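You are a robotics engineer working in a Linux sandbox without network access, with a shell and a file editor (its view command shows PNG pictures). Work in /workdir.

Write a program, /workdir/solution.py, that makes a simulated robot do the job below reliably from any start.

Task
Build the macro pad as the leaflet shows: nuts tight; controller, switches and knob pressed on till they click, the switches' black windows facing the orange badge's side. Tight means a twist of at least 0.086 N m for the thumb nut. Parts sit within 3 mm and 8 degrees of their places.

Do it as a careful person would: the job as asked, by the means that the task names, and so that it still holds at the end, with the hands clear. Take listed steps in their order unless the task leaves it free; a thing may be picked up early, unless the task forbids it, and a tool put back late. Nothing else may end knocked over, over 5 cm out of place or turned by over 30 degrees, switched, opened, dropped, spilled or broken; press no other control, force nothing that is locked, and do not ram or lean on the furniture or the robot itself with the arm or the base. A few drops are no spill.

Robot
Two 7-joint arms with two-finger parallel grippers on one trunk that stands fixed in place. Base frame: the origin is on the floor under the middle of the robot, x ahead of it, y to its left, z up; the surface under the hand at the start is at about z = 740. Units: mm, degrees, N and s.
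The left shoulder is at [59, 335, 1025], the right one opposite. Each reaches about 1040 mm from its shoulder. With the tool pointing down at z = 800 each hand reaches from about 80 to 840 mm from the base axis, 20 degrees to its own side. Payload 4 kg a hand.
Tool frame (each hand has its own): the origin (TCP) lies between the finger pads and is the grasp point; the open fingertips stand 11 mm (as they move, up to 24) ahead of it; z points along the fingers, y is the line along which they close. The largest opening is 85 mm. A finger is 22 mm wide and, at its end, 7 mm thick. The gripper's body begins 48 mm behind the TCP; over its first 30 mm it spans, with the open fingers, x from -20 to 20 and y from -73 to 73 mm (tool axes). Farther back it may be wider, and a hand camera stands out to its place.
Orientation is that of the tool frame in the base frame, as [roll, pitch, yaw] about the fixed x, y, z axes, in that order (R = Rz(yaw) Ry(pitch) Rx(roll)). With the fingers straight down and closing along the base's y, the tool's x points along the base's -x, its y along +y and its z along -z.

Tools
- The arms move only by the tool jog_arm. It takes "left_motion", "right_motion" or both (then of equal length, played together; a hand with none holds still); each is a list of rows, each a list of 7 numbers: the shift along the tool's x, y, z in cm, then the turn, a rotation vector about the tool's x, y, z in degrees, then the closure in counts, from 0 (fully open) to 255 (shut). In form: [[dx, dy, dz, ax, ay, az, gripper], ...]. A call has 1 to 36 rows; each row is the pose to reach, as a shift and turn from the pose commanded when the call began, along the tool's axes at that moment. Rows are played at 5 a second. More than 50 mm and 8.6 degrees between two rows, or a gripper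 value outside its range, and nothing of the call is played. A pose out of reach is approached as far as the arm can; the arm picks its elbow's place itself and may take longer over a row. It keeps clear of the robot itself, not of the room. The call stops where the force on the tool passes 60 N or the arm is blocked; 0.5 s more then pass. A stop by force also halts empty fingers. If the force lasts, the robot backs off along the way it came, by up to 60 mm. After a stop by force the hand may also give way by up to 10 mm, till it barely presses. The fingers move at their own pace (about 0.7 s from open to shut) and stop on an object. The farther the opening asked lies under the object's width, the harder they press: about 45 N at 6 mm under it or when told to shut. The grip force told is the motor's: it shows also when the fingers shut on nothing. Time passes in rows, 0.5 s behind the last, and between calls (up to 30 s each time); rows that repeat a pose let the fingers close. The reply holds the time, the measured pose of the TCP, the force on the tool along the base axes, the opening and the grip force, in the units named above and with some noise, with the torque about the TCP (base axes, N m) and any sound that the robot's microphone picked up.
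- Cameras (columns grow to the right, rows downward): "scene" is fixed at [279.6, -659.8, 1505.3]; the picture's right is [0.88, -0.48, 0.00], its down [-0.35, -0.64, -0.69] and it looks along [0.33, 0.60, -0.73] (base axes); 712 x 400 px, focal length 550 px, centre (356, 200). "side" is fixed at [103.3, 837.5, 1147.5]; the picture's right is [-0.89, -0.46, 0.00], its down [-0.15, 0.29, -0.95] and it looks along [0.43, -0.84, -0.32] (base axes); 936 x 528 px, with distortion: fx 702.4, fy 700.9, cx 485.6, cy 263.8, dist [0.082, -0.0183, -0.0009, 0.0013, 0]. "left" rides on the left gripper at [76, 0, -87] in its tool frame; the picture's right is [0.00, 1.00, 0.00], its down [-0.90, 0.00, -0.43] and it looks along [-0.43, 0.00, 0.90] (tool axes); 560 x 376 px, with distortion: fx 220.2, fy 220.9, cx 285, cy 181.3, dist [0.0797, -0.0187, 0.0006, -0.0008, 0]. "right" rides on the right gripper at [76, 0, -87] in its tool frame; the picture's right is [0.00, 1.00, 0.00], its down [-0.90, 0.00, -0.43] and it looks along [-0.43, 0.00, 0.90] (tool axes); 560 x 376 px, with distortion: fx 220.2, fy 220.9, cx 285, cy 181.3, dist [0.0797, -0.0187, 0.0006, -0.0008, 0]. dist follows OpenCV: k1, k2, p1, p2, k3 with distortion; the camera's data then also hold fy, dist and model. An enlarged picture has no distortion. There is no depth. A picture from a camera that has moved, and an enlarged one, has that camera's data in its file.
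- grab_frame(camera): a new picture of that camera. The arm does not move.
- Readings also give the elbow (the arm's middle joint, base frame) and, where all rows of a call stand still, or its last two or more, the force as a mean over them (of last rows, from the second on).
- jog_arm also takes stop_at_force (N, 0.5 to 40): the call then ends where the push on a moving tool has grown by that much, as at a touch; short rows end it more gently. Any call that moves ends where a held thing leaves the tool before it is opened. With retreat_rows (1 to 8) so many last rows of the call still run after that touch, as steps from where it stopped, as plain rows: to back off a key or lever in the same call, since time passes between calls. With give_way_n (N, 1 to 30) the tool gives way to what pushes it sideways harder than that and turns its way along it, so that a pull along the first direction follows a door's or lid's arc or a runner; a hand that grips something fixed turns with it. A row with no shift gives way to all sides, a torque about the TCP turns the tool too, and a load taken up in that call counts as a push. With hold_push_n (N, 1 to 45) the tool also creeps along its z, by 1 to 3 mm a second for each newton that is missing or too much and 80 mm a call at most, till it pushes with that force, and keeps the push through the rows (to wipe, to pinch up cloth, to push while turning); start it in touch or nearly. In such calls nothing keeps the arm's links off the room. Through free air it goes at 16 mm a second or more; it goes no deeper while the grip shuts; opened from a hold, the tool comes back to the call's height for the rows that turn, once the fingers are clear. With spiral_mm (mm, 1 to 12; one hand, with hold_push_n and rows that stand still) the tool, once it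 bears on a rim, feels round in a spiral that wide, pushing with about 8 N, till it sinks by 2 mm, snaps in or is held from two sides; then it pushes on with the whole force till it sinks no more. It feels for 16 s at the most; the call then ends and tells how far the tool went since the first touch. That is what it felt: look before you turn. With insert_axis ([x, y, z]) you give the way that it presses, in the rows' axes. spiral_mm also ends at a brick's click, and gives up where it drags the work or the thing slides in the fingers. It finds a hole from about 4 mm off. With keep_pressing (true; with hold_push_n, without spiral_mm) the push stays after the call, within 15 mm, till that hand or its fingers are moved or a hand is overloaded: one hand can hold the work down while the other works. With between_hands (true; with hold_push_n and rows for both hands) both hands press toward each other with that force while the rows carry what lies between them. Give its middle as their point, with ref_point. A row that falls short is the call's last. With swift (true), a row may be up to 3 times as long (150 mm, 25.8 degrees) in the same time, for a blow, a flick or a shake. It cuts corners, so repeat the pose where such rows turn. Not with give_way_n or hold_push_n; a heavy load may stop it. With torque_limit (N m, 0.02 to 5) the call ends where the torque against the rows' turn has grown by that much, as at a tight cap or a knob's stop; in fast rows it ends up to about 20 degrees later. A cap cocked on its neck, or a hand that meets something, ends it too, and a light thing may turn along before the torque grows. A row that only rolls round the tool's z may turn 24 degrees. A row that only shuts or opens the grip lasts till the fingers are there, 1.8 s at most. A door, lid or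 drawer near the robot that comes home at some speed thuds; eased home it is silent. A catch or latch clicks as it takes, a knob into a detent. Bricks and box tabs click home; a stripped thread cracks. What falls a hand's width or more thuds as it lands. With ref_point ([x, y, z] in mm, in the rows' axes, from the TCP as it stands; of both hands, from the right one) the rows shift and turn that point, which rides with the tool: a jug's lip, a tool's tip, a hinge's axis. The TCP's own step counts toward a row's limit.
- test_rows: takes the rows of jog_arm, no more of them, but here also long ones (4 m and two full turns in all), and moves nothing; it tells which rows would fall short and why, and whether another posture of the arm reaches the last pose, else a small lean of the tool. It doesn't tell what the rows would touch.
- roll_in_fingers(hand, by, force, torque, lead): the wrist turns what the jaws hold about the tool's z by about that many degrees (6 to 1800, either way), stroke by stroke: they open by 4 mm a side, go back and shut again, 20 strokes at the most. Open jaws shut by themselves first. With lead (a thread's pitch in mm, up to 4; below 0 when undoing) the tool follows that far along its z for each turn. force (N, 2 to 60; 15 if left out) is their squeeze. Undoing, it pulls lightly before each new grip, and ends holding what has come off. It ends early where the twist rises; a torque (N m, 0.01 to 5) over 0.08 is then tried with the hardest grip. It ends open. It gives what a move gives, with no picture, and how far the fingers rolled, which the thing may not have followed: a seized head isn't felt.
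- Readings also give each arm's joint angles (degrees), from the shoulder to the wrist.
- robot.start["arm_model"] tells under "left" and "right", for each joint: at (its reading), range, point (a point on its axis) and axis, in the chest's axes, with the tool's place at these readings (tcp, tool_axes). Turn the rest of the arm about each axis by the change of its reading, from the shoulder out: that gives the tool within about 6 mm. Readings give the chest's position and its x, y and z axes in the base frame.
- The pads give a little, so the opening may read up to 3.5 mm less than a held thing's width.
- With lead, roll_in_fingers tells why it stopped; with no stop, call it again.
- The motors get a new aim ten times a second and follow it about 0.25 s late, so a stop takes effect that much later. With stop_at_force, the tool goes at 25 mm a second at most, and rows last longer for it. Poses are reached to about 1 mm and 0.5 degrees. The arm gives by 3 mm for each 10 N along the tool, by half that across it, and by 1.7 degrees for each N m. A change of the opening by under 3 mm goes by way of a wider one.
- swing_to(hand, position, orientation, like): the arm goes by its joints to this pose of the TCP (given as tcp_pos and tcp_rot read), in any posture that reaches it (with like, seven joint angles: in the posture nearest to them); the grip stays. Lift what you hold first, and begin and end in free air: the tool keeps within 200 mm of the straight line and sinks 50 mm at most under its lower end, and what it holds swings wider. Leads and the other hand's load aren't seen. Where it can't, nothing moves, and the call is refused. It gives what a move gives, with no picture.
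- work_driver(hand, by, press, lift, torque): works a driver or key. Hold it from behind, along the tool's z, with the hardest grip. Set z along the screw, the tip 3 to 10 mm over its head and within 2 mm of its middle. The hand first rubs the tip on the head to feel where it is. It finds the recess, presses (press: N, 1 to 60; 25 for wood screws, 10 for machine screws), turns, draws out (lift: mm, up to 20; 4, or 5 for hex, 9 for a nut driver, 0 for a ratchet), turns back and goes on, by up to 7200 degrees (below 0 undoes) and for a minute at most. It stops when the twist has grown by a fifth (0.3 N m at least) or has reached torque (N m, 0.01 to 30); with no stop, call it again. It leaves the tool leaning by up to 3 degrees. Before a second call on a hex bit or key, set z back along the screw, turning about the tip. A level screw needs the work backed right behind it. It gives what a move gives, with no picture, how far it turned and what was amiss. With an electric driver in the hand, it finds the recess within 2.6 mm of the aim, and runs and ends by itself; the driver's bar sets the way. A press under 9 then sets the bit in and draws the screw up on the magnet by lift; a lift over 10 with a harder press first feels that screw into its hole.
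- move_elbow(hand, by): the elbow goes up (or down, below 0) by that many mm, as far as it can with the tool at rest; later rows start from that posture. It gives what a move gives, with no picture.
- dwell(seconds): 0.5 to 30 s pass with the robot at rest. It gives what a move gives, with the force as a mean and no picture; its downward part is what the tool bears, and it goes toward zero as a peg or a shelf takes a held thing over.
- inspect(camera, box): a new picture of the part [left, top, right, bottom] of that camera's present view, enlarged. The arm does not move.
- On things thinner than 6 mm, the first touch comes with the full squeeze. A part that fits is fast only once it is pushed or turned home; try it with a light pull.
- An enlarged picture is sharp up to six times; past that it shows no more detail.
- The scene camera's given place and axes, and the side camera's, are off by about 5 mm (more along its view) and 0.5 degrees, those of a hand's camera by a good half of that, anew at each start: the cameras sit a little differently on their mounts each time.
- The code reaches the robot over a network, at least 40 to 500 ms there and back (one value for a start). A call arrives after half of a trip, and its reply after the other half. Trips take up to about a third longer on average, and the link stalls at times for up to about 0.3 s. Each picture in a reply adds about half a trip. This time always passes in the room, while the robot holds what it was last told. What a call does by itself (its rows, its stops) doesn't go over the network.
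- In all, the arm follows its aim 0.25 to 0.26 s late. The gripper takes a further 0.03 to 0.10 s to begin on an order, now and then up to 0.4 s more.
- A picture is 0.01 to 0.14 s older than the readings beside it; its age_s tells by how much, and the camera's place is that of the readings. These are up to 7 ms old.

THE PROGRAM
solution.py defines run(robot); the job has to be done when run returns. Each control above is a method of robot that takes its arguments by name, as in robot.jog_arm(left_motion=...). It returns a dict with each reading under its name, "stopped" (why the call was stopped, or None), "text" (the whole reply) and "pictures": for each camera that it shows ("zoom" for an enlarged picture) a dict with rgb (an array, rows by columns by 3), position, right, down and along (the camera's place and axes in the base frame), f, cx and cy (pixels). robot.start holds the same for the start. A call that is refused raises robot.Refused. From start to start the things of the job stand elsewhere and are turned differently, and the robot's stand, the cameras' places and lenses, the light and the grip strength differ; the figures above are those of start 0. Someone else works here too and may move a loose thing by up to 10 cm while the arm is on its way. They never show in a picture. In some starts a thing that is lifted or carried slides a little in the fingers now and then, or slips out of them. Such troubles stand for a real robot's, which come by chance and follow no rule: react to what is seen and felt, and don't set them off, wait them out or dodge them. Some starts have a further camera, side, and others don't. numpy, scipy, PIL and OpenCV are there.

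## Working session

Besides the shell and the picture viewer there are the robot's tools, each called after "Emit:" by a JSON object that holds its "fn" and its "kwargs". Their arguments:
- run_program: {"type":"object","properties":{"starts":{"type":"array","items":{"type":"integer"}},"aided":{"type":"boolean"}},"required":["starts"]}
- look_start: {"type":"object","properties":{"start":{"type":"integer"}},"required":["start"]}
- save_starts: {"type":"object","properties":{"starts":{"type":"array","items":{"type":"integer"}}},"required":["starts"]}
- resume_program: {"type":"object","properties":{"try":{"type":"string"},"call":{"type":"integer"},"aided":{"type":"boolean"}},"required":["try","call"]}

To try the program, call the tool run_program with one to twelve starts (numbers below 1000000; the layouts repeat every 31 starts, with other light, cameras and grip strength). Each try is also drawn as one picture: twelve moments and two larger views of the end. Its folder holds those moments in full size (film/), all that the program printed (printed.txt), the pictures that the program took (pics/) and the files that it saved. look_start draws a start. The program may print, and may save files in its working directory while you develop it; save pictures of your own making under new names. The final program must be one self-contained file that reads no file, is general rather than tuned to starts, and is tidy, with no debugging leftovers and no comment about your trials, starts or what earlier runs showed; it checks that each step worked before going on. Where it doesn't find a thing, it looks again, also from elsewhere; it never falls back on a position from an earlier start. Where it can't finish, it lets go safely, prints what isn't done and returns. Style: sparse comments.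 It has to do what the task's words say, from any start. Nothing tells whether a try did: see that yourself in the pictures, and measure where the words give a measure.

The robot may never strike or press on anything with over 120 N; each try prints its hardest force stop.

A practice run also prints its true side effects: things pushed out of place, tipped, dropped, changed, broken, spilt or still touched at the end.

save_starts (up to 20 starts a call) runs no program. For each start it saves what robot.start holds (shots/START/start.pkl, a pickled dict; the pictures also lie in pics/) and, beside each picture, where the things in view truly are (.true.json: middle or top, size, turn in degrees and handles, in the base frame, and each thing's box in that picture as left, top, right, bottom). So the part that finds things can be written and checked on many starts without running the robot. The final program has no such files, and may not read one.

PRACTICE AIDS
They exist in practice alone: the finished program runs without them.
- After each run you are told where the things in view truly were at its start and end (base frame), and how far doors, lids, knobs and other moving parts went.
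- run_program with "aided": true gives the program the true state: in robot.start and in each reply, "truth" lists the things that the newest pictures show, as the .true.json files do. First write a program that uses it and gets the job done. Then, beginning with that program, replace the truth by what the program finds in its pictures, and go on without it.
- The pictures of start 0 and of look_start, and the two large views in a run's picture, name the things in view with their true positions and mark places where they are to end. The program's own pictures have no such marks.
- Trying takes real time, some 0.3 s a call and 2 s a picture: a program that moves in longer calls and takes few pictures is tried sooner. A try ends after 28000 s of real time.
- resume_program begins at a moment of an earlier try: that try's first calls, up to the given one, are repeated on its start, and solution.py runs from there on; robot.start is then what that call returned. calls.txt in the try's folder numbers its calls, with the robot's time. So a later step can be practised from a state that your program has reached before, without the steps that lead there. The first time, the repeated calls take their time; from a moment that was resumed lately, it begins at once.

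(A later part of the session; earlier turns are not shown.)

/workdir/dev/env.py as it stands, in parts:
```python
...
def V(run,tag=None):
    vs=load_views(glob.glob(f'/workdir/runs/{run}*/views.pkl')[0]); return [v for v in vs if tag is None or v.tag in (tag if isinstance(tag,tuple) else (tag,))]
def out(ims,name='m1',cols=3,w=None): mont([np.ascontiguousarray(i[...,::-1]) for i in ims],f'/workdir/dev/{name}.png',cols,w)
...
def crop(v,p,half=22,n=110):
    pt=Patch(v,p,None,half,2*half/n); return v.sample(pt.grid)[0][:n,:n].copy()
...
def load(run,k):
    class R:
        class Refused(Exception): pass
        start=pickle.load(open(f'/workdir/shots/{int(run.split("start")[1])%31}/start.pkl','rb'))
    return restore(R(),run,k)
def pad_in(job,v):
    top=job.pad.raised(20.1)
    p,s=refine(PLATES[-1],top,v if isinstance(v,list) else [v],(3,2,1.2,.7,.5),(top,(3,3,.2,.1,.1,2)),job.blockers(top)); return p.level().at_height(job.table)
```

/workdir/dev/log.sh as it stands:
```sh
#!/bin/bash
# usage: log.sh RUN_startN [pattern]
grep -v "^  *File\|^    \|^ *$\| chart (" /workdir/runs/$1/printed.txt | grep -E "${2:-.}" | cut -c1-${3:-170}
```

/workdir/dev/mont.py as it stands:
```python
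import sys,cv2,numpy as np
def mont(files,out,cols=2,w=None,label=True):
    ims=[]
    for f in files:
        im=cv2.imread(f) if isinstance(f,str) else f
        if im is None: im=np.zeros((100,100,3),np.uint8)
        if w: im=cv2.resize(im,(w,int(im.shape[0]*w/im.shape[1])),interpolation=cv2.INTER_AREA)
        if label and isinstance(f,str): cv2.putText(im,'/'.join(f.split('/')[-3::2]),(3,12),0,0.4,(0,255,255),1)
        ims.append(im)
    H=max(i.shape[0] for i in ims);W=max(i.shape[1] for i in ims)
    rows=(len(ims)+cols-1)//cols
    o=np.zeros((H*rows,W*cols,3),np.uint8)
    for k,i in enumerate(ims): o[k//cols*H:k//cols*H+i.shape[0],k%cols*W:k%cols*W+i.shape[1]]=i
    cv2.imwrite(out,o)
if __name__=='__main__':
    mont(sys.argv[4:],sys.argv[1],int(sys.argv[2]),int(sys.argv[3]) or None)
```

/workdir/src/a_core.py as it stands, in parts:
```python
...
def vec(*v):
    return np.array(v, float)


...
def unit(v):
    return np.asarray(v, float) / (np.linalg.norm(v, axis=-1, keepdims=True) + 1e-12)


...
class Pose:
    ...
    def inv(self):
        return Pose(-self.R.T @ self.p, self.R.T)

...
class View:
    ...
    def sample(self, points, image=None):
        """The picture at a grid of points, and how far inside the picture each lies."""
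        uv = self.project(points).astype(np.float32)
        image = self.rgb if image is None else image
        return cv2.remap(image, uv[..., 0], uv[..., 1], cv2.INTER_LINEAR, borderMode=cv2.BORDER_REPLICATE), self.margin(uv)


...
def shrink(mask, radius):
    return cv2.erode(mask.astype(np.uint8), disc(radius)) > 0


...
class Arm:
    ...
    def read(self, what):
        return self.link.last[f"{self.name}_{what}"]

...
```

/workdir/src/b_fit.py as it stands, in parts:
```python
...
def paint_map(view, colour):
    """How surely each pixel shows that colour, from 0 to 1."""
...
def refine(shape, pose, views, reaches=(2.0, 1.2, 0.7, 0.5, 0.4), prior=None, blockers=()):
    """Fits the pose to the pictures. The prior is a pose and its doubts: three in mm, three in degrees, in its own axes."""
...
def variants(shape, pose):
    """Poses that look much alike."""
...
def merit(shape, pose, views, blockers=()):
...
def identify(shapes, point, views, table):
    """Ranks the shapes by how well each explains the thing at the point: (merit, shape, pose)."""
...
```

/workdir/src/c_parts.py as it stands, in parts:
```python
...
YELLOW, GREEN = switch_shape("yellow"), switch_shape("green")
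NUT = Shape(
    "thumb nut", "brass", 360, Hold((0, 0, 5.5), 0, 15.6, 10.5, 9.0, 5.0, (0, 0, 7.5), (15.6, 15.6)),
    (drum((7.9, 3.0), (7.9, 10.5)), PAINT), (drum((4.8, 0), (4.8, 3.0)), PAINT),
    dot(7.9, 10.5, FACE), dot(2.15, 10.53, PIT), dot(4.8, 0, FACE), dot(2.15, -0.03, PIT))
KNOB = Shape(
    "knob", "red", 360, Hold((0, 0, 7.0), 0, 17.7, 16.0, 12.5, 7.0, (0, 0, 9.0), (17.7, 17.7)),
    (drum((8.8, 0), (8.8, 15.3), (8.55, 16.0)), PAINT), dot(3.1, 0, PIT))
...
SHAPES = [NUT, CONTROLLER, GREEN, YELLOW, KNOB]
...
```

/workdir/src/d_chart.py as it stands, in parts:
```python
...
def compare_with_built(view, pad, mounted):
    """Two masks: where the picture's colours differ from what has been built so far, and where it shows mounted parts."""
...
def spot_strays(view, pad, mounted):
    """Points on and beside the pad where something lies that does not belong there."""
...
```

```bash
cd /workdir; dev/log.sh 027_start1 "" 150 | sed -n '/STEP 10/,/STEP 11/p' | sed 's/np.float64//g; s/the commanded pose.*//; s/stopped in row/ST/; s/the torque grew by the amount asked/TQ/; s/: the force on the tool.*//' | head -62
```

```text
[230 461s] STEP 10 thumb nut 2 call 230
[234 466s] examined [674.76 158.81 749.8 ] [((0.9), 'thumb nut')] <[675.37 157.99 741.55] tilt 4.9 yaw -147.3> views 71
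[234 466s] grip left final cost 0.0 1.31 lean 0.0 at [0.  0.  5.5] crowd 0.0
[240 476s] took False 0.23 opening 15.3 force 21.6 off [-0.09 -0.43 -0.13]
[243 480s] held [ 0.17 -0.03  0.05] tilt 3.73 score 0.75 agree 0.95 view 73
[244 480s] slot thumb nut 2 <[ 0.85 -0.52  0.01] tilt 0.0 yaw -0.1> 0.86 view 74
[244 480s] marks [0.06 0.11 0.  ] 0.98
[250 488s] nut at True [ 0.77 -0.4   5.8 ]
[253 492s] nut at True [-0.09 -0.31  5.6 ]
[256 494s] held [ 0.3  -0.09  0.01] tilt 5.0 score 0.76 agree 0.96 view 75
[257 494s] slot thumb nut 2 <[ 0.79 -0.68  0.01] tilt 0.0 yaw -0.3> 0.85 view 76
[257 494s] marks [-0.02  0.08 -0.  ] 0.97
[264 503s] nut at True [-0.66  0.16  8.19]
[269 508s] nut at True [ 0.53 -0.32  5.69]
[270 526s] spiral the left tool went since the first touch: [-0.4, -0.2, -1.3]
[271 536s] stroke [454.4 102.9 790.2] [ 0.8 -2.4 -0.7] 16.0 -0.01 0 
[272 547s] stroke [454.4 103.1 790.1] [ 0.8 -0.3 -1. ] 15.6 0.03 0 
[273 558s] stroke [454.8 102.9 789. ] [-0.3 -0.6  0. ] 11.9 -0.02 0 
[278 565s] nut top -4.0
thumb nut 2: the thumb nut 2 did not come tight
[278 565s] TROUBLE the thumb nut 2 did not come tight
[304 599s] pad <[ 1.74 -0.34 -0.  ] tilt 0.0 yaw 0.3> 0.1
[308 605s] switch plate <[537.79 103.25 760.32] tilt 0.5 yaw 170.9> scores [0.82, 0.67] from guess [-0.21 -0.29  0.39]
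[314 612s] pad <[ 0.05 -0.03  0.19] tilt 0.0 yaw 0.2> 0.81
[314 612s] stray [ 82.91 -15.04  27.6 ] {'thumb nut': (4.45)}
[318 617s] examined [458.13 130.91 767.4 ] [((0.85), 'thumb nut')] <[457.39 130.02 765.54] tilt 5.3 yaw 118.0> views 97
[321 637s] stroke [457.3 131.  793.9] [-2.6  0.8 -0.2] 16.3 0.01 0 
[322 647s] stroke [457.5 130.9 792.8] [-1.3  0.9  0.3] 16.3 -0.03 0 
[323 658s] stroke [457.5 129.9 793.4] [0.  0.1 0.3] 15.5 0.0 0 
[324 668s] stroke [456.8 130.3 793.6] [-1.5  0.6  0.3] 15.5 -0.01 0 
[325 678s] stroke [457.6 130.4 793.2] [-0.3  0.2  0.5] 15.5 0.06 0 
[326 679s] stroke [457.4 129.6 793.1] [0.3 0.2 0.2] 15.5 -0.02 17 ST 3 (left hand): TQ; the commanded pos
[330 694s] tightened [456.9 131.2 792.3] [-3.5  0.5  1. ] 15.5 -0.01 60 
[333 700s] stroke [458.1 130.4 792.5] [ 1.4 -0.9  0.5] 15.7 0.04 7 ST 3 (left hand): TQ; the commanded po
[337 713s] tightened [456.5 130.7 792.5] [-3.3  0.8  0.9] 16.0 0.06 60 
[340 718s] stroke [457.7 130.2 792.6] [ 0.7 -0.7  0.1] 15.6 0.04 15 ST 3 (left hand): TQ; the commanded p
[344 732s] tightened [456.6 131.  792.6] [-3.3  1.   1.2] 16.1 0.02 60 
[347 746s] stroke [458.1 130.3 792.6] [-0.6 -0.2  0.2] 11.5 0.03 0 
[352 753s] nut top -3.9
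thumb nut 2: the thumb nut 2 did not come tight
[352 753s] TROUBLE the thumb nut 2 did not come tight
[378 784s] pad <[ 2.14  0.79 -0.  ] tilt 0.0 yaw 1.5> 0.11
[382 789s] switch plate <[539.04 117.63 760.82] tilt 1.3 yaw 162.2> scores [0.81, 0.7, 0.81, 0.7, 0.64, 0.59, 0.42, 0.4, 0.63, 0.59, 0.59, 0.57, 0.54,
[388 797s] pad <[-0.05 -0.15  0.18] tilt 0.0 yaw 0.1> 0.82
[388 797s] stray [ 82.66 -14.76  27.6 ] {'thumb nut': (4.3)}
[392 802s] examined [464.93 157.05 767.4 ] [((0.84), 'thumb nut')] <[464.13 156.5  762.16] tilt 5.3 yaw -178.2> views 119
[395 811s] stroke [465.3 156.4 792.1] [ 0.3 -1.1  0.2] 15.6 0.06 9 ST 3 (left hand): TQ; the commanded po
[399 825s] tightened [464.8 156.7 792.1] [2.5 0.1 0.9] 15.9 0.01 60 
[402 839s] stroke [465.2 156.6 791.9] [ 2.2 -0.6 -0.2] 15.8 0.01 0 
[403 840s] stroke [464.8 157.3 791.7] [0.9 0.1 1.4] 15.6 0.03 14 ST 3 (left hand): TQ; 
[407 854s] tightened [464.5 155.8 792. ] [ 0.4  0.1 -0.5] 15.9 0.07 60 
[410 866s] stroke [463.1 155.3 791.4] [0.4 0.2 0.2] 15.6 -0.06 -144 ST 23 (left hand): TQ; the commanded 
[414 882s] tightened [464.8 156.7 791.3] [ 0.5 -0.7 -0.2] 15.8 0.07 60 
[417 896s] stroke [464.2 155.3 791.5] [-1.8 -3.1  1.7] 16.2 -0.01 0 
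[418 897s] stroke [463.8 156.3 791.1] [-0.5  0.8 -0.2] 15.5 0.01 17 ST 3 (left hand): TQ; the commanded p
[422 911s] tightened [463.8 156.4 791.1] [-3.3  0.1  0. ] 16.1 0.05 60 
[425 924s] stroke [464.1 155.6 790.7] [-0.9 -1.2  0.5] 15.9 -0.01 0 
[426 926s] stroke [463.6 156.8 791. ] [-1.1  0.  -0.1] 15.5 0.03 18 ST 3 (left hand): TQ; the commanded p
[430 939s] tightened [463.8 156.4 791. ] [-0.7  0.8 -0.1] 15.9 0.05 60 
[433 946s] stroke [464.9 156.  792. ] [-0.7  0.3 -0.4] 21.3 0.0 144 ST 9 (left hand): TQ; the commanded p
[437 962s] tightened [464.  156.6 792. ] [1.  0.6 1.4] 15.6 0.11 60 
[440 976s] stroke [464.9 156.9 790.9] [1.  0.6 0.1] 15.7 0.06 -64 ST 27 (left hand): TQ; the commanded po
```

```bash
cd /workdir; ls runs | tr '\n' ' ' | cut -c1-900; echo; grep -n -i -A14 "knob" runs/015_start*/printed.txt | cut -c1-230 | tail -32; dev/log.sh 027_start10 "pressed|spiral" 100 | tail -14
```

```text
002_start0 003_start0 004_start0 005_start0 006_start0 007_start1 007_start13 007_start4 007_start5 007_start8 007_start9 008_start0 009_start0 010_start0 011_start0 011_start10 011_start14 011_start15 012_start10 013_start0 013_start10 014_start0 015_start0 016_start0 017_start0 018_start0 019_start32 019_start34 019_start38 019_start43 020_start36 020_start39 020_start40 020_start44 021_start0 021_start13 021_start3 021_start7 022_start0 023_start7 024_start7 025_start0 025_start13 025_start3 025_start7 026_start10 026_start2 027_start1 027_start10 027_start12 027_start5 

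69:[70 328s] knob <[713.55 -60.52 739.8 ] tilt 0.0 yaw 0.0> 0.91
70-[73 334s] pick off [ 0.65  0.22 -0.8 ] False
71-grip t 335.6 p [714.3, -60.3, 770.5] r [179.7, -0.1, -158.2] F [0.05 0.02 0.08] T [0.02, 0.0, 0.03] o 17.8 g 30.6 
72-[77 340s] held <[ 0.39  0.15 -0.03] tilt 1.3 yaw -0.0> 0.86
73-[77 340s] held [ 0.3  -0.01 30.73] [  0.05  -1.4  -21.8 ]
74-[78 342s] above <[ 0.91  0.68 13.17] tilt 1.1 yaw 68.2>
75-felt3 t 343.5 p [543.7, -51.6, 805.6] r [-179.9, -0.3, -180.0] F [ 0.  -0.3  0.8] T [0.01, 0.05, -0.07] o 17.8 g 29.9 stopped in row 4 (right hand): the force on the tool changed by as much as was asked; the commanded pose now 
76-[79 344s] at True <[ 0.21 -0.02 12.07] tilt 1.1 yaw 68.2>
77-felt8 t 346.6 p [544.2, -51.6, 797.1] r [-179.9, -0.2, -180.0] F [-0.5 -0.2  0.7] T [-0.01, 0.04, -0.01] o 17.8 g 30.3 stopped in row 11 (right hand): the force on the tool changed by as much as was asked; the commanded pose no
78-[80 347s] at True <[0.21 0.53 3.57] tilt 1.2 yaw 68.2>
79-[81 349s]    SOUND heard: snap | stopped in row 9 (right hand): the force on the tool changed by as much as was asked; the commanded pose now lies on the row's line, as far along as the tool got
80-felt15 t 349.2 p [543.9, -51.6, 795.7] r [-180.0, 0.1, 180.0] F [-0.7  0.3  0.4] T [0.02, 0.01, 0.04] o 17.8 g 30.4 heard: snap | stopped in row 9 (right hand): the force on the tool changed by as much as was asked; the command
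81-[81 349s] at True <[0.15 0.39 2.17] tilt 1.5 yaw 68.2>
82-felt25 t 352.4 p [545.1, -51.0, 791.9] r [179.9, 0.4, 180.0] F [-4.2 -2.5 18.8] T [-0.06, 0.1, -0.01] o 17.8 g 31.5 
83-[82 352s] at False <[-0.5   1.76 -1.63] tilt 1.8 yaw 68.2>
[1345 2657s] pressed 8 [-0.11 -0.89  9.49] [0.1 1.3 1. ]
[1356 2670s] pressed 8 [ 0.36 -1.2   9.48] [-0.6 -0.1  0.6]
[1363 2679s] pressed 8 [ 0.96 -0.25  9.58] [-0.2  0.3  0.3]
[1364 2696s] spiral the left tool went since the first touch: [2.9, 1.2, 0.0] | stops so far: 1, the
[1427 2794s] pressed 8 [-0.3  -1.15  9.8 ] [-0.1  1.   1.3]
[1433 2801s] pressed 8 [ 0.68 -0.97  9.7 ] [-0.2 -0.5  1.1]
[1444 2814s] pressed 8 [ 0.28 -1.48  9.49] [-0.2  0.5  1.5]
[1448 2819s] pressed 8 [-0.08  0.34  9.49] [-0.2  1.3  0.4]
[1449 2836s] spiral the left tool went since the first touch: [-0.7, 2.3, -0.1] | stops so far: 1, t
[1506 2924s] pressed 8 [-0.01 -0.27  9.97] [-0.4  0.1  1.2]
[1512 2931s] pressed 8 [-0.2  -0.77  9.77] [-0.8 -0.1  0.7]
[1520 2941s] pressed 8 [-0.14 -0.95  9.66] [ 0.   0.6 -0.2]
[1523 2944s] pressed 8 [-0.1  -0.31  9.66] [-0.5  0.4  0.8]
[1524 2962s] spiral the left tool went since the first touch: [2.4, 1.5, 0.0] | stops so far: 1, the
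```

```bash
cd /workdir; cat > dev/t.py <<'E'
exec(open('/workdir/dev/env.py').read())
vs=V('027_start10')
job=load('027_start10',24)
ims=[]
for k in (305,306,307,308,310,331):
    v=vs[k]; im=v.rgb
    if k in(308,310,331):
        im=crop(v,job.pad((61,0,30)),18,400)
    ims.append(im)
out(ims,cols=3,w=500)
E
python3 dev/t.py
```

```text
(no output)
```

View /workdir/dev/m1.png

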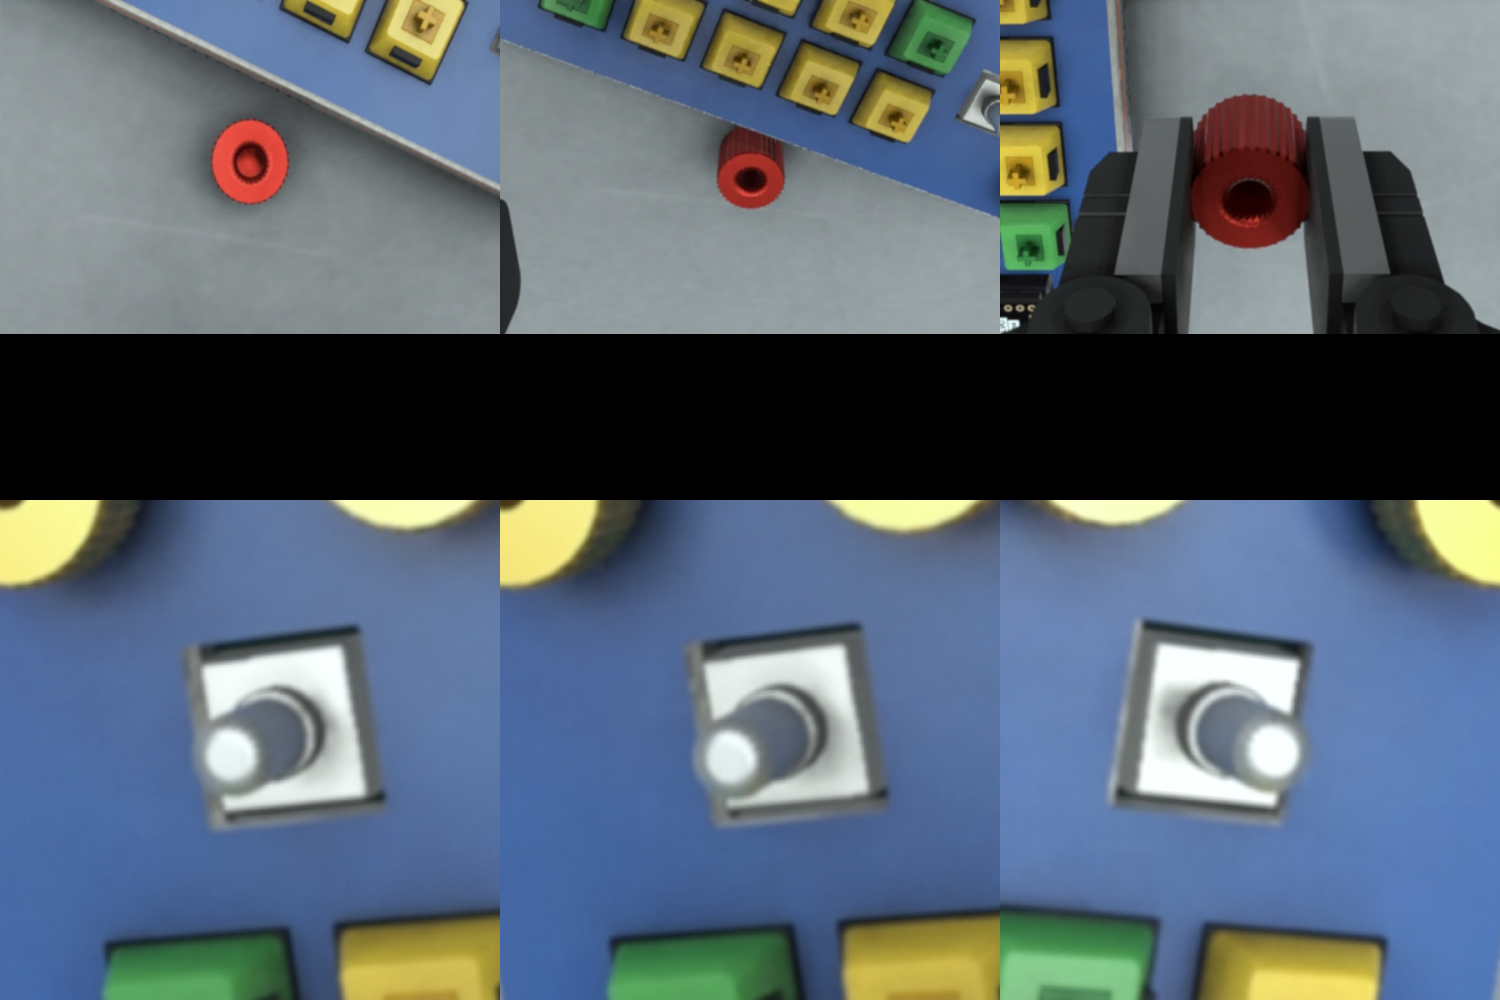

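```bash
cd /workdir; sed -n '/^def blurred\|^class Patch/,$p' src/b_fit.py; sed -n '/^class Shape/,/^class Flat/p' src/b_fit.py; grep -n "^def \|^class \|^[A-Z_, ]* = " src/b_fit.py | cut -c1-170
```

```text
class Patch:
    """The surroundings of a point as one camera sees them, for comparing with drawn shapes."""

    def __init__(self, view, point, colour, half, step, blockers=()):
        self.view, self.point, self.step = view, point, step
        self.n = int(half / step)
        self.sight = unit(point - view.pos)
        u = unit(np.cross(view.axes[1], self.sight))
        self.axes = np.array([u, np.cross(self.sight, u)])
        s = np.arange(-self.n, self.n + 1) * step
        self.grid = point + s[None, :, None] * self.axes[0] + s[:, None, None] * self.axes[1]
        seen = view.sample(self.grid, layers(view, colour))[0]
        self.free = unblocked(view, self.grid.reshape(-1, 3), blockers).reshape(self.grid.shape[:2])
        if "built" in view.cache:
            self.free &= view.sample(self.grid, view.cache["built"])[0] == 0
        self.paint, light = seen[..., 0], seen[..., 1]
        rim = np.hypot(*np.meshgrid(s, s)) > 0.75 * half
        around = light[rim & self.free & (self.paint < 0.3)]
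        ground = np.percentile(around, 35) if len(around) else light.max()
        self.dark = np.clip((ground - light - 0.12) / np.clip(0.45 * (ground - 3.5), 0.18, 0.5), 0, 1) * (1 - self.paint)
        self.bright = np.clip((light - ground + 0.1) / 0.3, 0, 1)
        pit = np.clip((cv2.morphologyEx(light, cv2.MORPH_CLOSE, disc(int(3.6 / step))) - light - 0.1) / 0.25, 0, 1)
        self.gain = {PAINT: 2 * self.paint - 1, FACE: 2 * self.paint - 1, PIT: 7 * pit - 2,
                     DARK: 1.5 * self.dark - 0.8 - 0.7 * self.paint, BRIGHT: 2 * self.bright - 0.7}
        self.gain = {k: (g * self.free).astype(np.float32) for k, g in self.gain.items()}

    def draw(self, shape, pose, n):
        image = np.zeros((2 * n + 1, 2 * n + 1), np.uint8)
        eye = pose.inv()(self.view.pos)
        distance = norm(self.point - self.view.pos)
        order = sorted(shape.solids, key=lambda s: -abs(s.corners[:, 2].mean() - eye[2]))
        for solid in order:
            d = pose(solid.corners) - self.view.pos
            uv = d @ self.axes.T * (distance / (d @ self.sight))[:, None] / self.step + n
            cv2.fillConvexPoly(image, cv2.convexHull((uv * 16).astype(np.int32)), solid.shade, shift=4)
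        return image

    def fit(self, shape, R):
        """How well the shape, turned by R, fits with its middle at each place of the patch."""
        n = min(int(shape.radius / self.step), self.n - 1)
        image = self.draw(shape, Pose(self.point - R @ shape.middle, R), n)
        fit = sum(cv2.matchTemplate(self.gain[k], (image == k).astype(np.float32), cv2.TM_CCORR) for k in self.gain if (image == k).any())
        return fit * self.step ** 2

    def best(self, shape, R):
        fit = self.fit(shape, R)
        row, col = np.unravel_index(fit.argmax(), fit.shape)
        return float(fit[row, col]), self.point + (vec(col, row) - len(fit) // 2) * self.step @ self.axes

    def best_of(self, shape, R, points):
        fit, d = self.fit(shape, R), points - self.view.pos
        uv = d @ self.axes.T * (norm(self.point - self.view.pos) / (d @ self.sight))[:, None] / self.step + len(fit) // 2
        fit = cv2.remap(cv2.dilate(fit, disc(1)), *uv.T[..., None].astype(np.float32), cv2.INTER_LINEAR, borderValue=-200).ravel()
        return float(fit.max()), points[fit.argmax()]


def agreement(shape, pose, view, blockers=()):
    """From 1, where the picture shows the shape's colours and no more of them, down to 0."""
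    patch = Patch(view, pose(shape.middle), shape.colour, shape.radius + 5, 0.4, blockers)
    back = pose.inv()
    shade = shape.cast(back(view.pos), back(patch.grid.reshape(-1, 3)))[0].reshape(patch.free.shape)
    inside = np.isin(shade, (PAINT, DARK, BRIGHT, FACE)) & patch.free
    halo = grow(shade != AIR, 4) & ~grow(shade != AIR, 1) & patch.free
    right = np.choose(shade, [0, patch.paint, np.maximum(patch.dark, 0.4 - patch.paint), patch.bright, 0, 0, patch.paint])
    return float((right[inside].sum() - patch.paint[halo].sum()) / max(inside.sum(), 100))


def attitudes(shape, upright):
    """Orientations to try, about 15 degrees apart."""
    tilts = (15, 30, 50, 72, 90, 110, 125, 140, 160, 180) if shape.folds > 1 else (25, 90, 180)
    for tilt in (0,) if upright else tilts:
        flat = tilt in (0, 180)
        for heading in (0,) if flat else range(0, 360, 15 if shape.folds > 1 else 30):
            for spin in range(0, 360 // shape.folds, 12 if flat else 45):
                yield rz(heading) @ turn([tilt, 0, 0]) @ rz(spin)


def variants(shape, pose):
    """Poses that look much alike."""
    if shape.folds == 4:
        turns = [rz(90 * k) for k in range(4)]
    else:
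        turns = [np.eye(3), turn([180, 0, 0]) if shape.round else rz(180)]
    return [pose @ Pose(shape.middle - R @ shape.middle, R) for R in turns]


def merit(shape, pose, views, blockers=()):
    edges = []
    for view in views:
        _, _, gap, clear = edge_gaps(shape, pose, view, 0.5, blockers)
        edges += list(clear * np.exp(-0.5 * (gap / 0.3) ** 2))
    sharp = 0.5 + (sum(edges) - 0.5 * len(edges)) / (0.6 * len(edges) + 30 * len(views))
    return 0.5 * sharp + 0.5 * float(np.mean([agreement(shape, pose, view, blockers) for view in views]))


def recognise(shape, point, views, table, upright):
    """The pose of such a part near the point, from a view from above and a slanted one, and its merit."""
    above, aslant = (Patch(view, point, shape.colour, shape.radius + more, 0.6) for view, more in zip(views, (8, 20)))
    tried = []
    for R in attitudes(shape, upright):
        first, middle = above.best(shape, R)
        heights = table + ((shape.middle - shape.corners) @ R[2]).max() + np.arange(-1.5, 36, 0.7)
        ray = middle - views[0].pos
        second, middle = aslant.best_of(shape, R, views[0].pos + ray * ((heights - views[0].pos[2]) / ray[2])[:, None])
        tried.append((first + second, Pose(middle - R @ shape.middle, R)))
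    starts = []
    for _, pose in sorted(tried, key=lambda t: -t[0]):
        if len(starts) < 5 and all(angle(pose.R[:, 2], other.R[:, 2]) > 22 for other in starts):
            starts.append(pose)

    def polish(poses, reaches):
        poses = [refine(shape, pose, views, reaches, (pose, (9, 9, 9, 0.5, 0.5, 30)) if upright else None)[0] for pose in poses]
        sunk = [max(table - 1.5 - pose(shape.corners)[:, 2].min(), 0) for pose in poses]
        return sorted(((merit(shape, pose, views) - 0.03 * depth, pose) for pose, depth in zip(poses, sunk)), key=lambda t: -t[0])

    rough = polish(starts, (2.0, 1.5, 1.0, 0.6))
    score, pose = polish([alike for _, pose in rough[:2] for alike in variants(shape, pose) if not upright or alike.tilt < 90], (1.5, 1.0, 0.6, 0.4))[0]
    return pose, score


def identify(shapes, point, views, table):
    """Ranks the shapes by how well each explains the thing at the point: (merit, shape, pose)."""
    best = {}
    for upright in (True, False):
        for shape in shapes:
            pose, score = recognise(shape, point, views, table, upright)
            score += 0.04 * upright
            if shape not in best or score > best[shape][0]:
                best[shape] = score, shape, pose
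            if score > (0.905 if upright else 0.8):
                return sorted(best.values(), key=lambda t: -t[0])
    return sorted(best.values(), key=lambda t: -t[0])
class Shape:
    """A small part, made of convex bodies; folds is how many turns about its z look nearly alike."""

    def __init__(self, name, colour, folds, hold, *solids):
        self.name, self.colour, self.folds, self.hold = name, colour, folds, hold
        self.round = folds > 4
        self.solids = [Solid(*s) for s in solids]
        self.corners = np.vstack([s.corners for s in self.solids])
        self.middle = (self.corners.min(0) + self.corners.max(0)) / 2
        self.radius = float(np.linalg.norm(self.corners - self.middle, axis=1).max())
        marks = []
        for solid in self.solids:
            for (a, b), i, j in solid.edges:
                n = int(round(norm(b - a) / 1.3))
                marks += [[a + (b - a) * (k + 0.5) / n, unit(b - a), solid.planes[i, :3], solid.planes[j, :3]] for k in range(n)]
        self.marks = np.array(marks)

    def cast(self, eye, points):
        t = np.array([s.entry(eye, points - eye) for s in self.solids])
        return np.where(np.isinf(t.min(0)), AIR, np.array([s.shade for s in self.solids])[t.argmin(0)]), t.min(0)

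    def outline(self, eye):
        """Visible edge points, the way across each toward its weaker side, and what tells the sides apart."""
        at, along, n1, n2 = self.marks.transpose(1, 0, 2)
        sight = unit(at - eye)
        keep = (((sight * n1).sum(1) < 0) | ((sight * n2).sum(1) < 0)) & (np.abs((sight * along).sum(1)) < 0.93)
        at, across = at[keep], unit(np.cross(sight[keep], along[keep]))
        shade, t = self.cast(eye, np.vstack([at - 0.04 * across, at + 0.04 * across, at - 0.45 * across, at + 0.45 * across]))
        (a, b, far_a, far_b), t = shade.reshape(4, -1), t.reshape(4, -1)
        keep = (a != b) & (a == far_a) & (b == far_b) & (a != HIDDEN) & (b != HIDDEN) & (np.abs(t[:2].min(0) - 1) * norm(eye) < 0.5)
        rank = np.array([1, 3, 0, 2, 0, 0, 3])
        across = across * np.where(rank[a] > rank[b], 1, -1)[:, None]
        painted = np.where((a == PIT) | (b == PIT), 0, (rank[a] == 3).astype(int) + (rank[b] == 3))
        return at[keep], across[keep], np.array([BY_LIGHT, BY_COLOUR, BY_ANY])[painted[keep]]


class Flat:
5:AIR, PAINT, DARK, BRIGHT, HIDDEN, PIT, FACE = range(7)
6:BY_COLOUR, BY_LIGHT, BY_ANY = range(3)
7:HALF_LENGTH, HALF_WIDTH = 92.0, 28.0
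8:HUES = {"yellow": (24, 6), "lemon": (26, 4.5), "brass": (22, 7), "green": (66, 11), "red": (-2, 7),
12:def paint_map(view, colour):
29:def pixels_per_mm(view):
33:def ground_map(view):
43:def glare_map(view):
51:def light_map(view):
57:def edge_map(view):
66:def dark_mask(view):
71:def layers(view, colour):
79:def box(x, y, z):
84:def tapered(*levels, cut=0.0):
90:def drum(*levels, at=(0, 0), sides=24):
95:def dot(radius, z, shade):
99:class Solid:
118:class Shape:
154:class Flat:
170:def ring(x, y, r, sides=16):
174:def border(x, y, half_x, half_y, corner):
180:def spots(places, z, radius, sides=16):
185:class Sheet(Flat):
203:def beyond(pose, points):
209:def finger_solids(opening):
216:def unblocked(view, points, blockers=()):
231:def edge_gaps(shape, pose, view, reach, blockers=()):
259:def refine(shape, pose, views, reaches=(2.0, 1.2, 0.7, 0.5, 0.4), prior=None, blockers=()):
269:        J = np.c_[across, np.cross(at - pivot, across) * math.pi / 180]
272:            A = np.kron(np.eye(2), prior[0].R.T) / np.asarray(prior[1], float)[:, None]
279:        R = turn(x[3:]) @ pose.R
285:class Patch:
341:def agreement(shape, pose, view, blockers=()):
352:def attitudes(shape, upright):
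362:def variants(shape, pose):
371:def merit(shape, pose, views, blockers=()):
380:def recognise(shape, point, views, table, upright):
405:def identify(shapes, point, views, table):
```

```bash
cd /workdir; nproc; cat > dev/exams.py <<'E'
import re
def exams(run):
    vs=V(run); out=[]
    for l in open(glob.glob(f'/workdir/runs/{run}*/printed.txt')[0]):
        m=re.search(r"examined \[(.*?)\] \[\((?:np.float64\()?([-\d.]+)\)?, '(.*?)'\).*<\[(.*?)\] tilt ([\d.]+) yaw ([-\d.]+)> views (\d+)",l)
        if m:
            k=int(m[7]); out.append(dict(point=np.array(m[1].split(),float),score=float(m[2]),shape={s.name:s for s in SHAPES}[m[3]],p=np.array(m[4].split(),float),tilt=float(m[5]),yaw=float(m[6]),views=vs[k:k+2],k=k,run=run))
    return out
E
cat > dev/t.py <<'E'
exec(open('/workdir/dev/env.py').read()); exec(open('/workdir/dev/exams.py').read())
from multiprocessing import Pool
E=[e for r in ('026_start10','026_start2','027_start10','027_start1') for e in exams(r) if e['score']>.75 and e['shape'] in (YELLOW,GREEN) and e['tilt']<42]
def f(i):
    e=E[i]; sh=e['shape']
    s,_,pose=identify([sh],e['point'],e['views'],739.8)[0]
    ms=[merit(sh,refine(sh,q,e['views'],(1.5,1,.6,.4))[0],e['views']) for q in variants(sh,pose)]
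    w=[]
    for q in variants(sh,pose):
        row=[]
        for v in e['views']:
            pts=q(np.array([[(x,-6.3+(z-1.8)*.33,z) for x in (-2,-1,0,1,2)] for z in (2.6,3.5,4.4)]))
            vis=q.R@unit(vec(0,-1,.44))@unit(v.pos-pts[1,2])
            row.append(f"{1-v.sample(pts,paint_map(v,sh.colour))[0].mean():.2f}" if vis>.12 else ' -  ')
        w.append('/'.join(row))
    return f"{e['run'][:3]}{e['run'][9:]} {e['k']} {sh.colour[0]} t{pose.tilt:.0f} m{ms[0]:.2f} d{ms[0]-max(ms[1:]):.3f} "+'  '.join(w)
with Pool(4) as p:
    for l in p.map(f,range(len(E))): print(l)
E
OMP_NUM_THREADS=1 python3 dev/t.py
```

```text
2
0262 96 g t0 m0.89 d0.030 0.91/1.00  0.00/0.00  0.00/ -    0.00/ -  
02710 121 g t0 m0.82 d0.022 0.93/ -    0.09/0.03  0.13/0.00  0.04/0.14
02710 125 g t0 m0.82 d0.023 0.99/ -    0.16/0.00  0.20/0.00  0.02/ -  
02710 142 g t0 m0.86 d0.068 0.89/0.96  0.13/0.00  0.01/ -    0.01/ -  
02710 148 y t0 m0.92 d0.032 0.77/1.00  0.00/0.00  0.00/ -    0.00/0.00
02710 169 y t29 m0.93 d0.058  -  /0.13  0.00/0.00  0.00/0.00  0.00/ -  
02710 173 y t0 m0.94 d0.045 0.53/0.85  0.00/0.00  0.00/ -    0.00/ -  
02710 177 y t0 m0.93 d0.051 0.84/ -    0.00/0.00  0.00/0.00  0.00/0.00
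02710 194 y t0 m0.90 d0.051 0.61/0.70  0.00/0.00  0.00/ -    0.00/ -  
02710 202 y t29 m0.96 d0.049 0.61/0.39  0.00/0.00  0.00/0.00   -  /0.00
02710 206 y t0 m0.92 d0.051 0.66/ -    0.00/0.00  0.00/0.00  0.00/ -  
02710 212 y t29 m0.92 d0.039 0.61/0.29  0.00/0.00  0.00/0.00   -  /0.00
02710 229 y t27 m0.79 d0.026 0.98/0.83  0.00/0.00   -  / -    0.00/ -  
02710 233 y t28 m0.93 d0.021 0.14/0.08  0.00/0.00  0.00/0.00   -  / -  
02710 247 y t28 m0.93 d0.040 0.37/0.87  0.00/0.00  0.00/0.00   -  /0.00
02710 259 y t29 m0.97 d0.050 0.38/0.69   -  /0.00  0.00/0.00  0.00/0.00
02710 276 y t0 m0.83 d0.051 0.60/0.79  0.00/0.00  0.00/ -    0.00/ -  
0271 121 g t0 m0.82 d0.022 0.93/ -    0.09/0.03  0.13/0.00  0.04/0.14
0271 125 g t0 m0.82 d0.023 0.99/ -    0.16/0.00  0.20/0.00  0.02/ -  
0271 142 g t0 m0.86 d0.068 0.89/0.96  0.13/0.00  0.01/ -    0.01/ -  
0271 148 y t0 m0.92 d0.032 0.77/1.00  0.00/0.00  0.00/ -    0.00/0.00
0271 169 y t29 m0.93 d0.058  -  /0.13  0.00/0.00  0.00/0.00  0.00/ -  
0271 173 y t0 m0.94 d0.045 0.53/0.85  0.00/0.00  0.00/ -    0.00/ -  
0271 177 y t0 m0.93 d0.051 0.84/ -    0.00/0.00  0.00/0.00  0.00/0.00
0271 194 y t0 m0.90 d0.051 0.61/0.70  0.00/0.00  0.00/ -    0.00/ -  
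0271 202 y t29 m0.96 d0.049 0.61/0.39  0.00/0.00  0.00/0.00   -  /0.00
0271 206 y t0 m0.92 d0.051 0.66/ -    0.00/0.00  0.00/0.00  0.00/ -  
0271 212 y t29 m0.92 d0.039 0.61/0.29  0.00/0.00  0.00/0.00   -  /0.00
0271 229 y t27 m0.79 d0.026 0.98/0.83  0.00/0.00   -  / -    0.00/ -  
0271 233 y t28 m0.93 d0.021 0.14/0.08  0.00/0.00  0.00/0.00   -  / -  
0271 247 y t28 m0.93 d0.040 0.37/0.87  0.00/0.00  0.00/0.00   -  /0.00
0271 259 y t29 m0.97 d0.050 0.38/0.69   -  /0.00  0.00/0.00  0.00/0.00
0271 276 y t0 m0.83 d0.051 0.60/0.79  0.00/0.00  0.00/ -    0.00/ -  
```

```bash
cd /workdir; sed -i "s#vs=load_views(glob.glob(f'/workdir/runs/{run}\*/views.pkl')\[0\])#vs=load_views(sorted(glob.glob(f'/workdir/runs/{run}*/views.pkl'),key=len)[0])#" dev/env.py; sed -i "s#open(glob.glob(f'/workdir/runs/{run}\*/printed.txt')\[0\])#open(sorted(glob.glob(f'/workdir/runs/{run}*/printed.txt'),key=len)[0])#" dev/exams.py
cat > dev/t.py <<'E'
exec(open('/workdir/dev/env.py').read()); exec(open('/workdir/dev/exams.py').read())
E=[e for r in ('026_start10','026_start2','027_start10','027_start1','027_start12') for e in exams(r) if e['score']>.75 and e['shape'] in (NUT,KNOB)]
E=[e for e in E if e['shape'] is KNOB][:7]+[e for e in E if e['shape'] is NUT][::2]
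ims=[]
for e in E:
    sh=e['shape']
    s,_,pose=identify([sh],e['point'],e['views'],739.8)[0]
    qs=[refine(sh,q,e['views'],(1.5,1,.6,.4),(q,(9,9,9,.5,.5,30)))[0] for q in variants(sh,pose)]
    ms=[merit(sh,q,e['views']) for q in qs]
    print(f"{e['run']} {e['k']} {sh.name} t{pose.tilt:.0f} z {qs[0](sh.middle)[2]:.1f} {qs[1](sh.middle)[2]:.1f} m{ms[0]:.2f} d{ms[0]-ms[1]:.3f}")
    ims+=[crop(v,pose(sh.middle),14,120) for v in e['views']]
out(ims,cols=12)
E
OMP_NUM_THREADS=1 python3 dev/t.py
```

```text
027_start10 280 knob t0 z 747.6 747.1 m0.89 d0.083
027_start10 282 knob t0 z 746.8 746.5 m0.91 d0.076
027_start10 305 knob t0 z 747.2 746.8 m0.87 d0.045
027_start10 328 knob t0 z 747.5 747.0 m0.90 d0.026
027_start10 353 knob t0 z 747.0 746.5 m0.91 d0.041
027_start10 380 knob t0 z 748.2 747.8 m0.87 d0.048
027_start10 407 knob t0 z 747.2 746.7 m0.91 d0.054
026_start10 60 thumb nut t0 z 744.7 747.7 m0.86 d0.182
026_start10 84 thumb nut t0 z 745.0 748.1 m0.86 d0.184
026_start10 102 thumb nut t0 z 745.0 748.1 m0.79 d0.171
026_start2 80 thumb nut t0 z 745.2 748.4 m0.88 d0.176
026_start2 88 thumb nut t0 z 749.4 752.9 m0.90 d0.177
027_start10 65 thumb nut t5 z 745.8 750.1 m0.90 d0.215
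027_start10 86 thumb nut t37 z 768.5 771.0 m0.89 d0.225
027_start1 67 thumb nut t0 z 744.9 748.0 m0.91 d0.196
027_start1 97 thumb nut t5 z 770.8 770.2 m0.85 d0.337
027_start1 121 thumb nut t0 z 745.3 748.5 m0.87 d0.169
027_start1 164 thumb nut t48 z 768.8 768.0 m0.93 d0.383
027_start1 172 thumb nut t0 z 745.0 747.9 m0.88 d0.174
027_start12 71 thumb nut t0 z 745.1 748.1 m0.89 d0.173
027_start12 77 thumb nut t0 z 744.7 747.8 m0.87 d0.159
027_start12 115 thumb nut t0 z 745.5 748.5 m0.87 d0.182
027_start12 169 thumb nut t0 z 742.3 744.4 m0.98 d0.159
027_start12 203 thumb nut t0 z 743.0 745.3 m0.96 d0.164
027_start12 237 thumb nut t0 z 742.2 744.4 m1.00 d0.157
```

View /workdir/dev/m1.png

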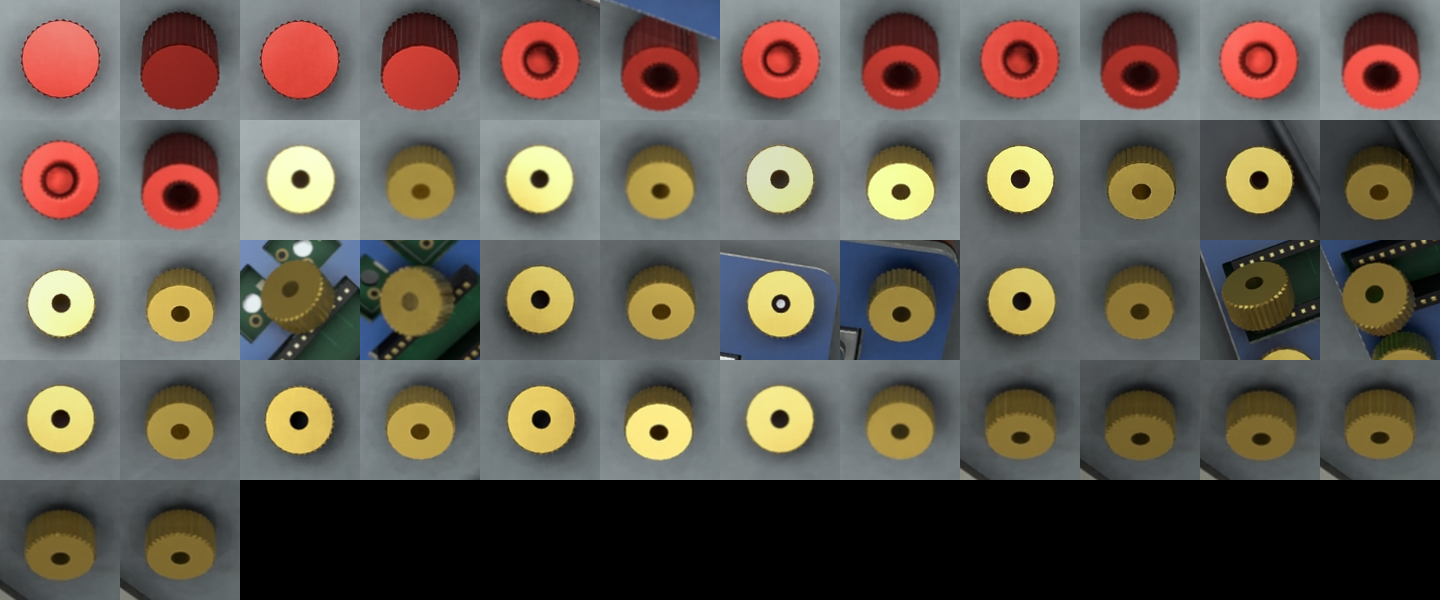

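```bash
cd /workdir; dev/log.sh 027_start1 "" 160 | sed 's/np.float64//g; s/the commanded pose.*//; s/stopped in row/ST/; s/: the force on the tool.*//' | awk '{split($1,a,"["); n=a[2]+0} (n>=662&&n<=770)||(n>=802&&n<=1045)' | grep -v "stray\|pad <\|slot " | grep -v "(0\.[0-5][0-9]*), '[a-z ]*')\] <" | cut -c1-150
```

```text
[662 1516s] TEST DROP [-56.42   7.53  66.83]
[662 1516s] TROUBLE test drop
[692 1554s] examined [470.15 295.36 767.4 ] [((0.95), 'controller')] <[468.46 299.94 761.28] tilt 0.0 yaw -80.0> views 195
[692 1554s] grip left moving cost 31.0 31.25 lean 0.0 at [0. 0. 7.] crowd 0.0
[695 1562s] took True 3.03 opening 4.0 force 0.0 off [-0.61 -0.25 -3.43]
[697 1564s] TROUBLE the fingers did not get the controller
[727 1601s] examined [469.14 289.13 767.4 ] [((0.96), 'controller')] <[470.7  291.18 761.79] tilt 0.0 yaw -79.9> views 212
[727 1601s] grip left moving cost 31.0 31.26 lean 0.0 at [0. 0. 7.] crowd 0.0
[730 1608s] took False -0.08 opening 8.9 force 17.9 off [ 0.11 -0.06 -0.12]
[733 1613s] set down 0.49 lean 0.1 opening 8.9
[739 1620s] examined [432.37 310.48 767.4 ] [((0.66), 'controller')] <[437.33 303.15 782.54] tilt 90.2 yaw -83.6> views 214
[755 1657s] examined [559.78 268.15 749.8 ] [((0.97), 'controller')] <[559.01 267.97 740.09] tilt 0.1 yaw -89.6> views 222
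[755 1657s] grip left final cost 0.0 26.75 lean 0.0 at [ 0.  -6.7  3.2] crowd 0.32
[758 1664s] took False -0.09 opening 18.0 force 24.1 off [-0.01  0.62 -0.21]
[761 1667s] held [-0.02  0.14  0.01] tilt 0.09 score 0.96 agree 0.78 view 224
[762 1667s] marks [ 0.57  0.05 -0.  ] 0.99
[769 1677s] pressed 8 [-0.41  0.22 -0.41] [0.2 0.4 0.7]
[770 1679s] pressed 16 [-0.41  0.22 -0.81] [-3.4  1.4 15. ]
[802 1746s] STEP 15 green switch 2 call 802
[807 1755s] grip right moving cost 61.91 62.19 lean 12.02 at [0.  0.  0.4] crowd 0.0
[810 1766s] took False -0.67 opening 15.5 force 24.4 off [0.65 0.47 1.03]
[813 1773s] set down 2.37 lean 38.0 opening 15.5
[820 1785s] grip left moving cost 47.03 50.82 lean 30.0 at [0.  0.  0.4] crowd 0.0
[824 1801s] took False 0.8 opening 15.7 force 25.0 off [ 0.02  0.66 -0.81]
[827 1809s] set down 1.03 lean 52.0 opening 15.7
[833 1817s] examined [559.87 128.79 749.8 ] [((0.85), 'green switch')] <[560.48 130.3  747.27] tilt 28.4 yaw 164.1> views 236
[833 1817s] grip left final cost 0.0 4.12 lean 28.39 at [0. 0. 3.] crowd 0.01
[836 1829s] took False -0.1 opening 11.0 force 24.6 off [-0.06 -0.65 -1.2 ]
[837 1830s]    SLIP ST 2 (left hand): the held thing left the tool; 
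[837 1830s] TROUBLE the green switch slipped out of the fingers
[883 1914s] examined [574.07 189.59 749.8 ] [((0.87), 'green switch')] <[576.8  193.93 746.98] tilt 70.1 yaw 149.5> views 261
[883 1914s] grip left moving cost 31.52 31.81 lean 20.05 at [0.  0.  0.4] crowd 0.0
[886 1925s] took False -0.71 opening 15.6 force 24.6 off [-0.25 -0.2   0.34]
[889 1932s] set down 0.52 lean 38.0 opening 15.6
[895 1939s] grip left moving cost 63.33 66.34 lean 30.19 at [0.  0.  0.4] crowd 0.0
[899 1955s] took False 0.41 opening 15.7 force 24.9 off [-0.49 -0.39 -0.43]
[902 1962s] set down 1.73 lean 52.0 opening 15.7
[908 1970s] grip left moving cost 62.46 63.3 lean 30.0 at [0.  0.  0.4] crowd 0.0
[911 1981s] took False -0.25 opening 15.8 force 25.2 off [ 0.47  0.49 -0.1 ]
[914 1988s] set down 1.58 lean 52.0 opening 15.8
[920 1996s] grip left moving cost 62.35 63.16 lean 30.0 at [0.  0.  0.4] crowd 0.0
[923 2006s] took False -0.74 opening 15.4 force 25.0 off [0.48 0.02 0.45]
[926 2013s] set down 1.95 lean 52.0 opening 15.4
[932 2021s] grip left moving cost 62.38 63.25 lean 30.0 at [0.  0.  0.4] crowd 0.0
[935 2032s] took False -0.34 opening 16.0 force 24.7 off [-0.59  0.07  0.85]
[938 2039s] set down 2.89 lean 46.8 opening 16.0
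[944 2047s] grip left moving cost 62.45 63.26 lean 30.0 at [0.  0.  0.4] crowd 0.0
[947 2058s] took False -0.34 opening 15.5 force 25.2 off [0.17 0.08 0.06]
[950 2064s] set down 2.11 lean 52.0 opening 15.5
[956 2072s] grip left moving cost 62.3 63.13 lean 30.0 at [0.  0.  0.4] crowd 0.0
[959 2082s] took False 0.28 opening 15.8 force 24.4 off [-0.17 -0.18 -0.22]
[962 2089s] set down 1.73 lean 46.8 opening 15.8
[964 2091s] TROUBLE the green switch 2 did not go into its place
[1006 2164s] examined [468.56 318.13 767.4 ] [((0.6), 'green switch')] <[465.95 308.83 765.57] tilt 163.7 yaw 118.3> views 296
[1010 2173s] grip left moving cost 67.72 71.14 lean 23.0 at [0.  0.  0.4] crowd 0.0
[1014 2188s] took False 0.12 opening 15.8 force 24.9 off [ 0.42 -0.07 -0.51]
[1017 2196s] set down 1.66 lean 52.0 opening 15.8
[1023 2204s] examined [574.32 181.1  749.8 ] [((0.89), 'green switch')] <[578.66 184.01 747.59] tilt 71.1 yaw 121.8> views 300
[1023 2204s] grip left moving cost 28.3 28.99 lean 20.01 at [0.  0.  0.4] crowd 0.0
[1026 2214s] took False 0.33 opening 15.5 force 25.0 off [ 0.11  0.38 -0.61]
[1029 2221s] set down 1.36 lean 50.88 opening 15.5
[1035 2229s] examined [577.92 184.3  749.8 ] [((0.94), 'green switch')] <[577.98 184.9  748.21] tilt 0.0 yaw 164.6> views 302
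[1035 2229s] grip left final cost 0.0 5.08 lean 0.0 at [0. 0. 3.] crowd 0.0
[1038 2237s] took False -0.53 opening 11.7 force 24.4 off [ 0.2  -0.47  0.03]
[1041 2244s] TEST DROP [25.32  2.05 69.97]
[1041 2244s] TROUBLE test drop
```

```bash
cd /workdir; cat > dev/t.py <<'E'
exec(open('/workdir/dev/env.py').read())
ims=[]
for run,k,ns in (('027_start10',24,(297,298,296)),('027_start1',16,(292,293,294))):
    vs=V(run); job=load(run,k)
    if k==16: job.mounted.pop()
    for n in ns:
        v=vs[n]; pad=pad_in(job,v)
        w=compare_with_built(v,pad,job.mounted)[0]
        im=v.rgb.copy(); im[w&~shrink(w,1)]=(255,0,255); ims.append(im); print(v.tag,[(round(a),pad.inv()(p).round()) for a,p in spot_strays(v,pad,job.mounted)])
out(ims,cols=3,w=560)
E
OMP_NUM_THREADS=1 python3 dev/t.py; sed -n 8,28p src/b_fit.py
```

```text
peek<view_along [(44, array([ 12., -41.,  10.]))]
peek<view_along [(26, array([-40.,  -9.,  28.]))]
peek<view_along [(53, array([ 78., -11.,  28.])), (41, array([77., 18., 28.]))]
peek<examine []
peek<examine [(25, array([81., -7., 28.]))]
peek<examine [(58, array([-81.,  13.,  28.]))]
HUES = {"yellow": (24, 6), "lemon": (26, 4.5), "brass": (22, 7), "green": (66, 11), "red": (-2, 7),
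        "orange": (11, 5), "board": (72, 10)}


def paint_map(view, colour):
    """How surely each pixel shows that colour, from 0 to 1."""
    if colour not in view.cache:
        rgb = blur(view.rgb.astype(np.float32), 0.6)
        if colour == "blue":
            excess = np.log(rgb + 12) @ np.float32([-0.5, -0.5, 1]) - 0.09
            paint = np.clip(1.2 * excess / np.maximum(cv2.dilate(excess, np.ones((21, 21), np.uint8)), 0.16), 0, 1)
        else:
            hue = cv2.cvtColor(rgb, cv2.COLOR_RGB2HSV)[..., 0] / 2
            top = rgb.max(2)
            vivid = (top - rgb.min(2)) / (top + 12)
            middle, width = HUES[colour]
            paint = np.clip((vivid - 0.22) / 0.16, 0, 1) * np.clip(2 - np.abs(wrap(hue - middle, 180)) / width, 0, 1)
        view.cache[colour] = (np.maximum(paint, glare_map(view)) if colour == "brass" else paint).astype(np.float32)
    return view.cache[colour]
```

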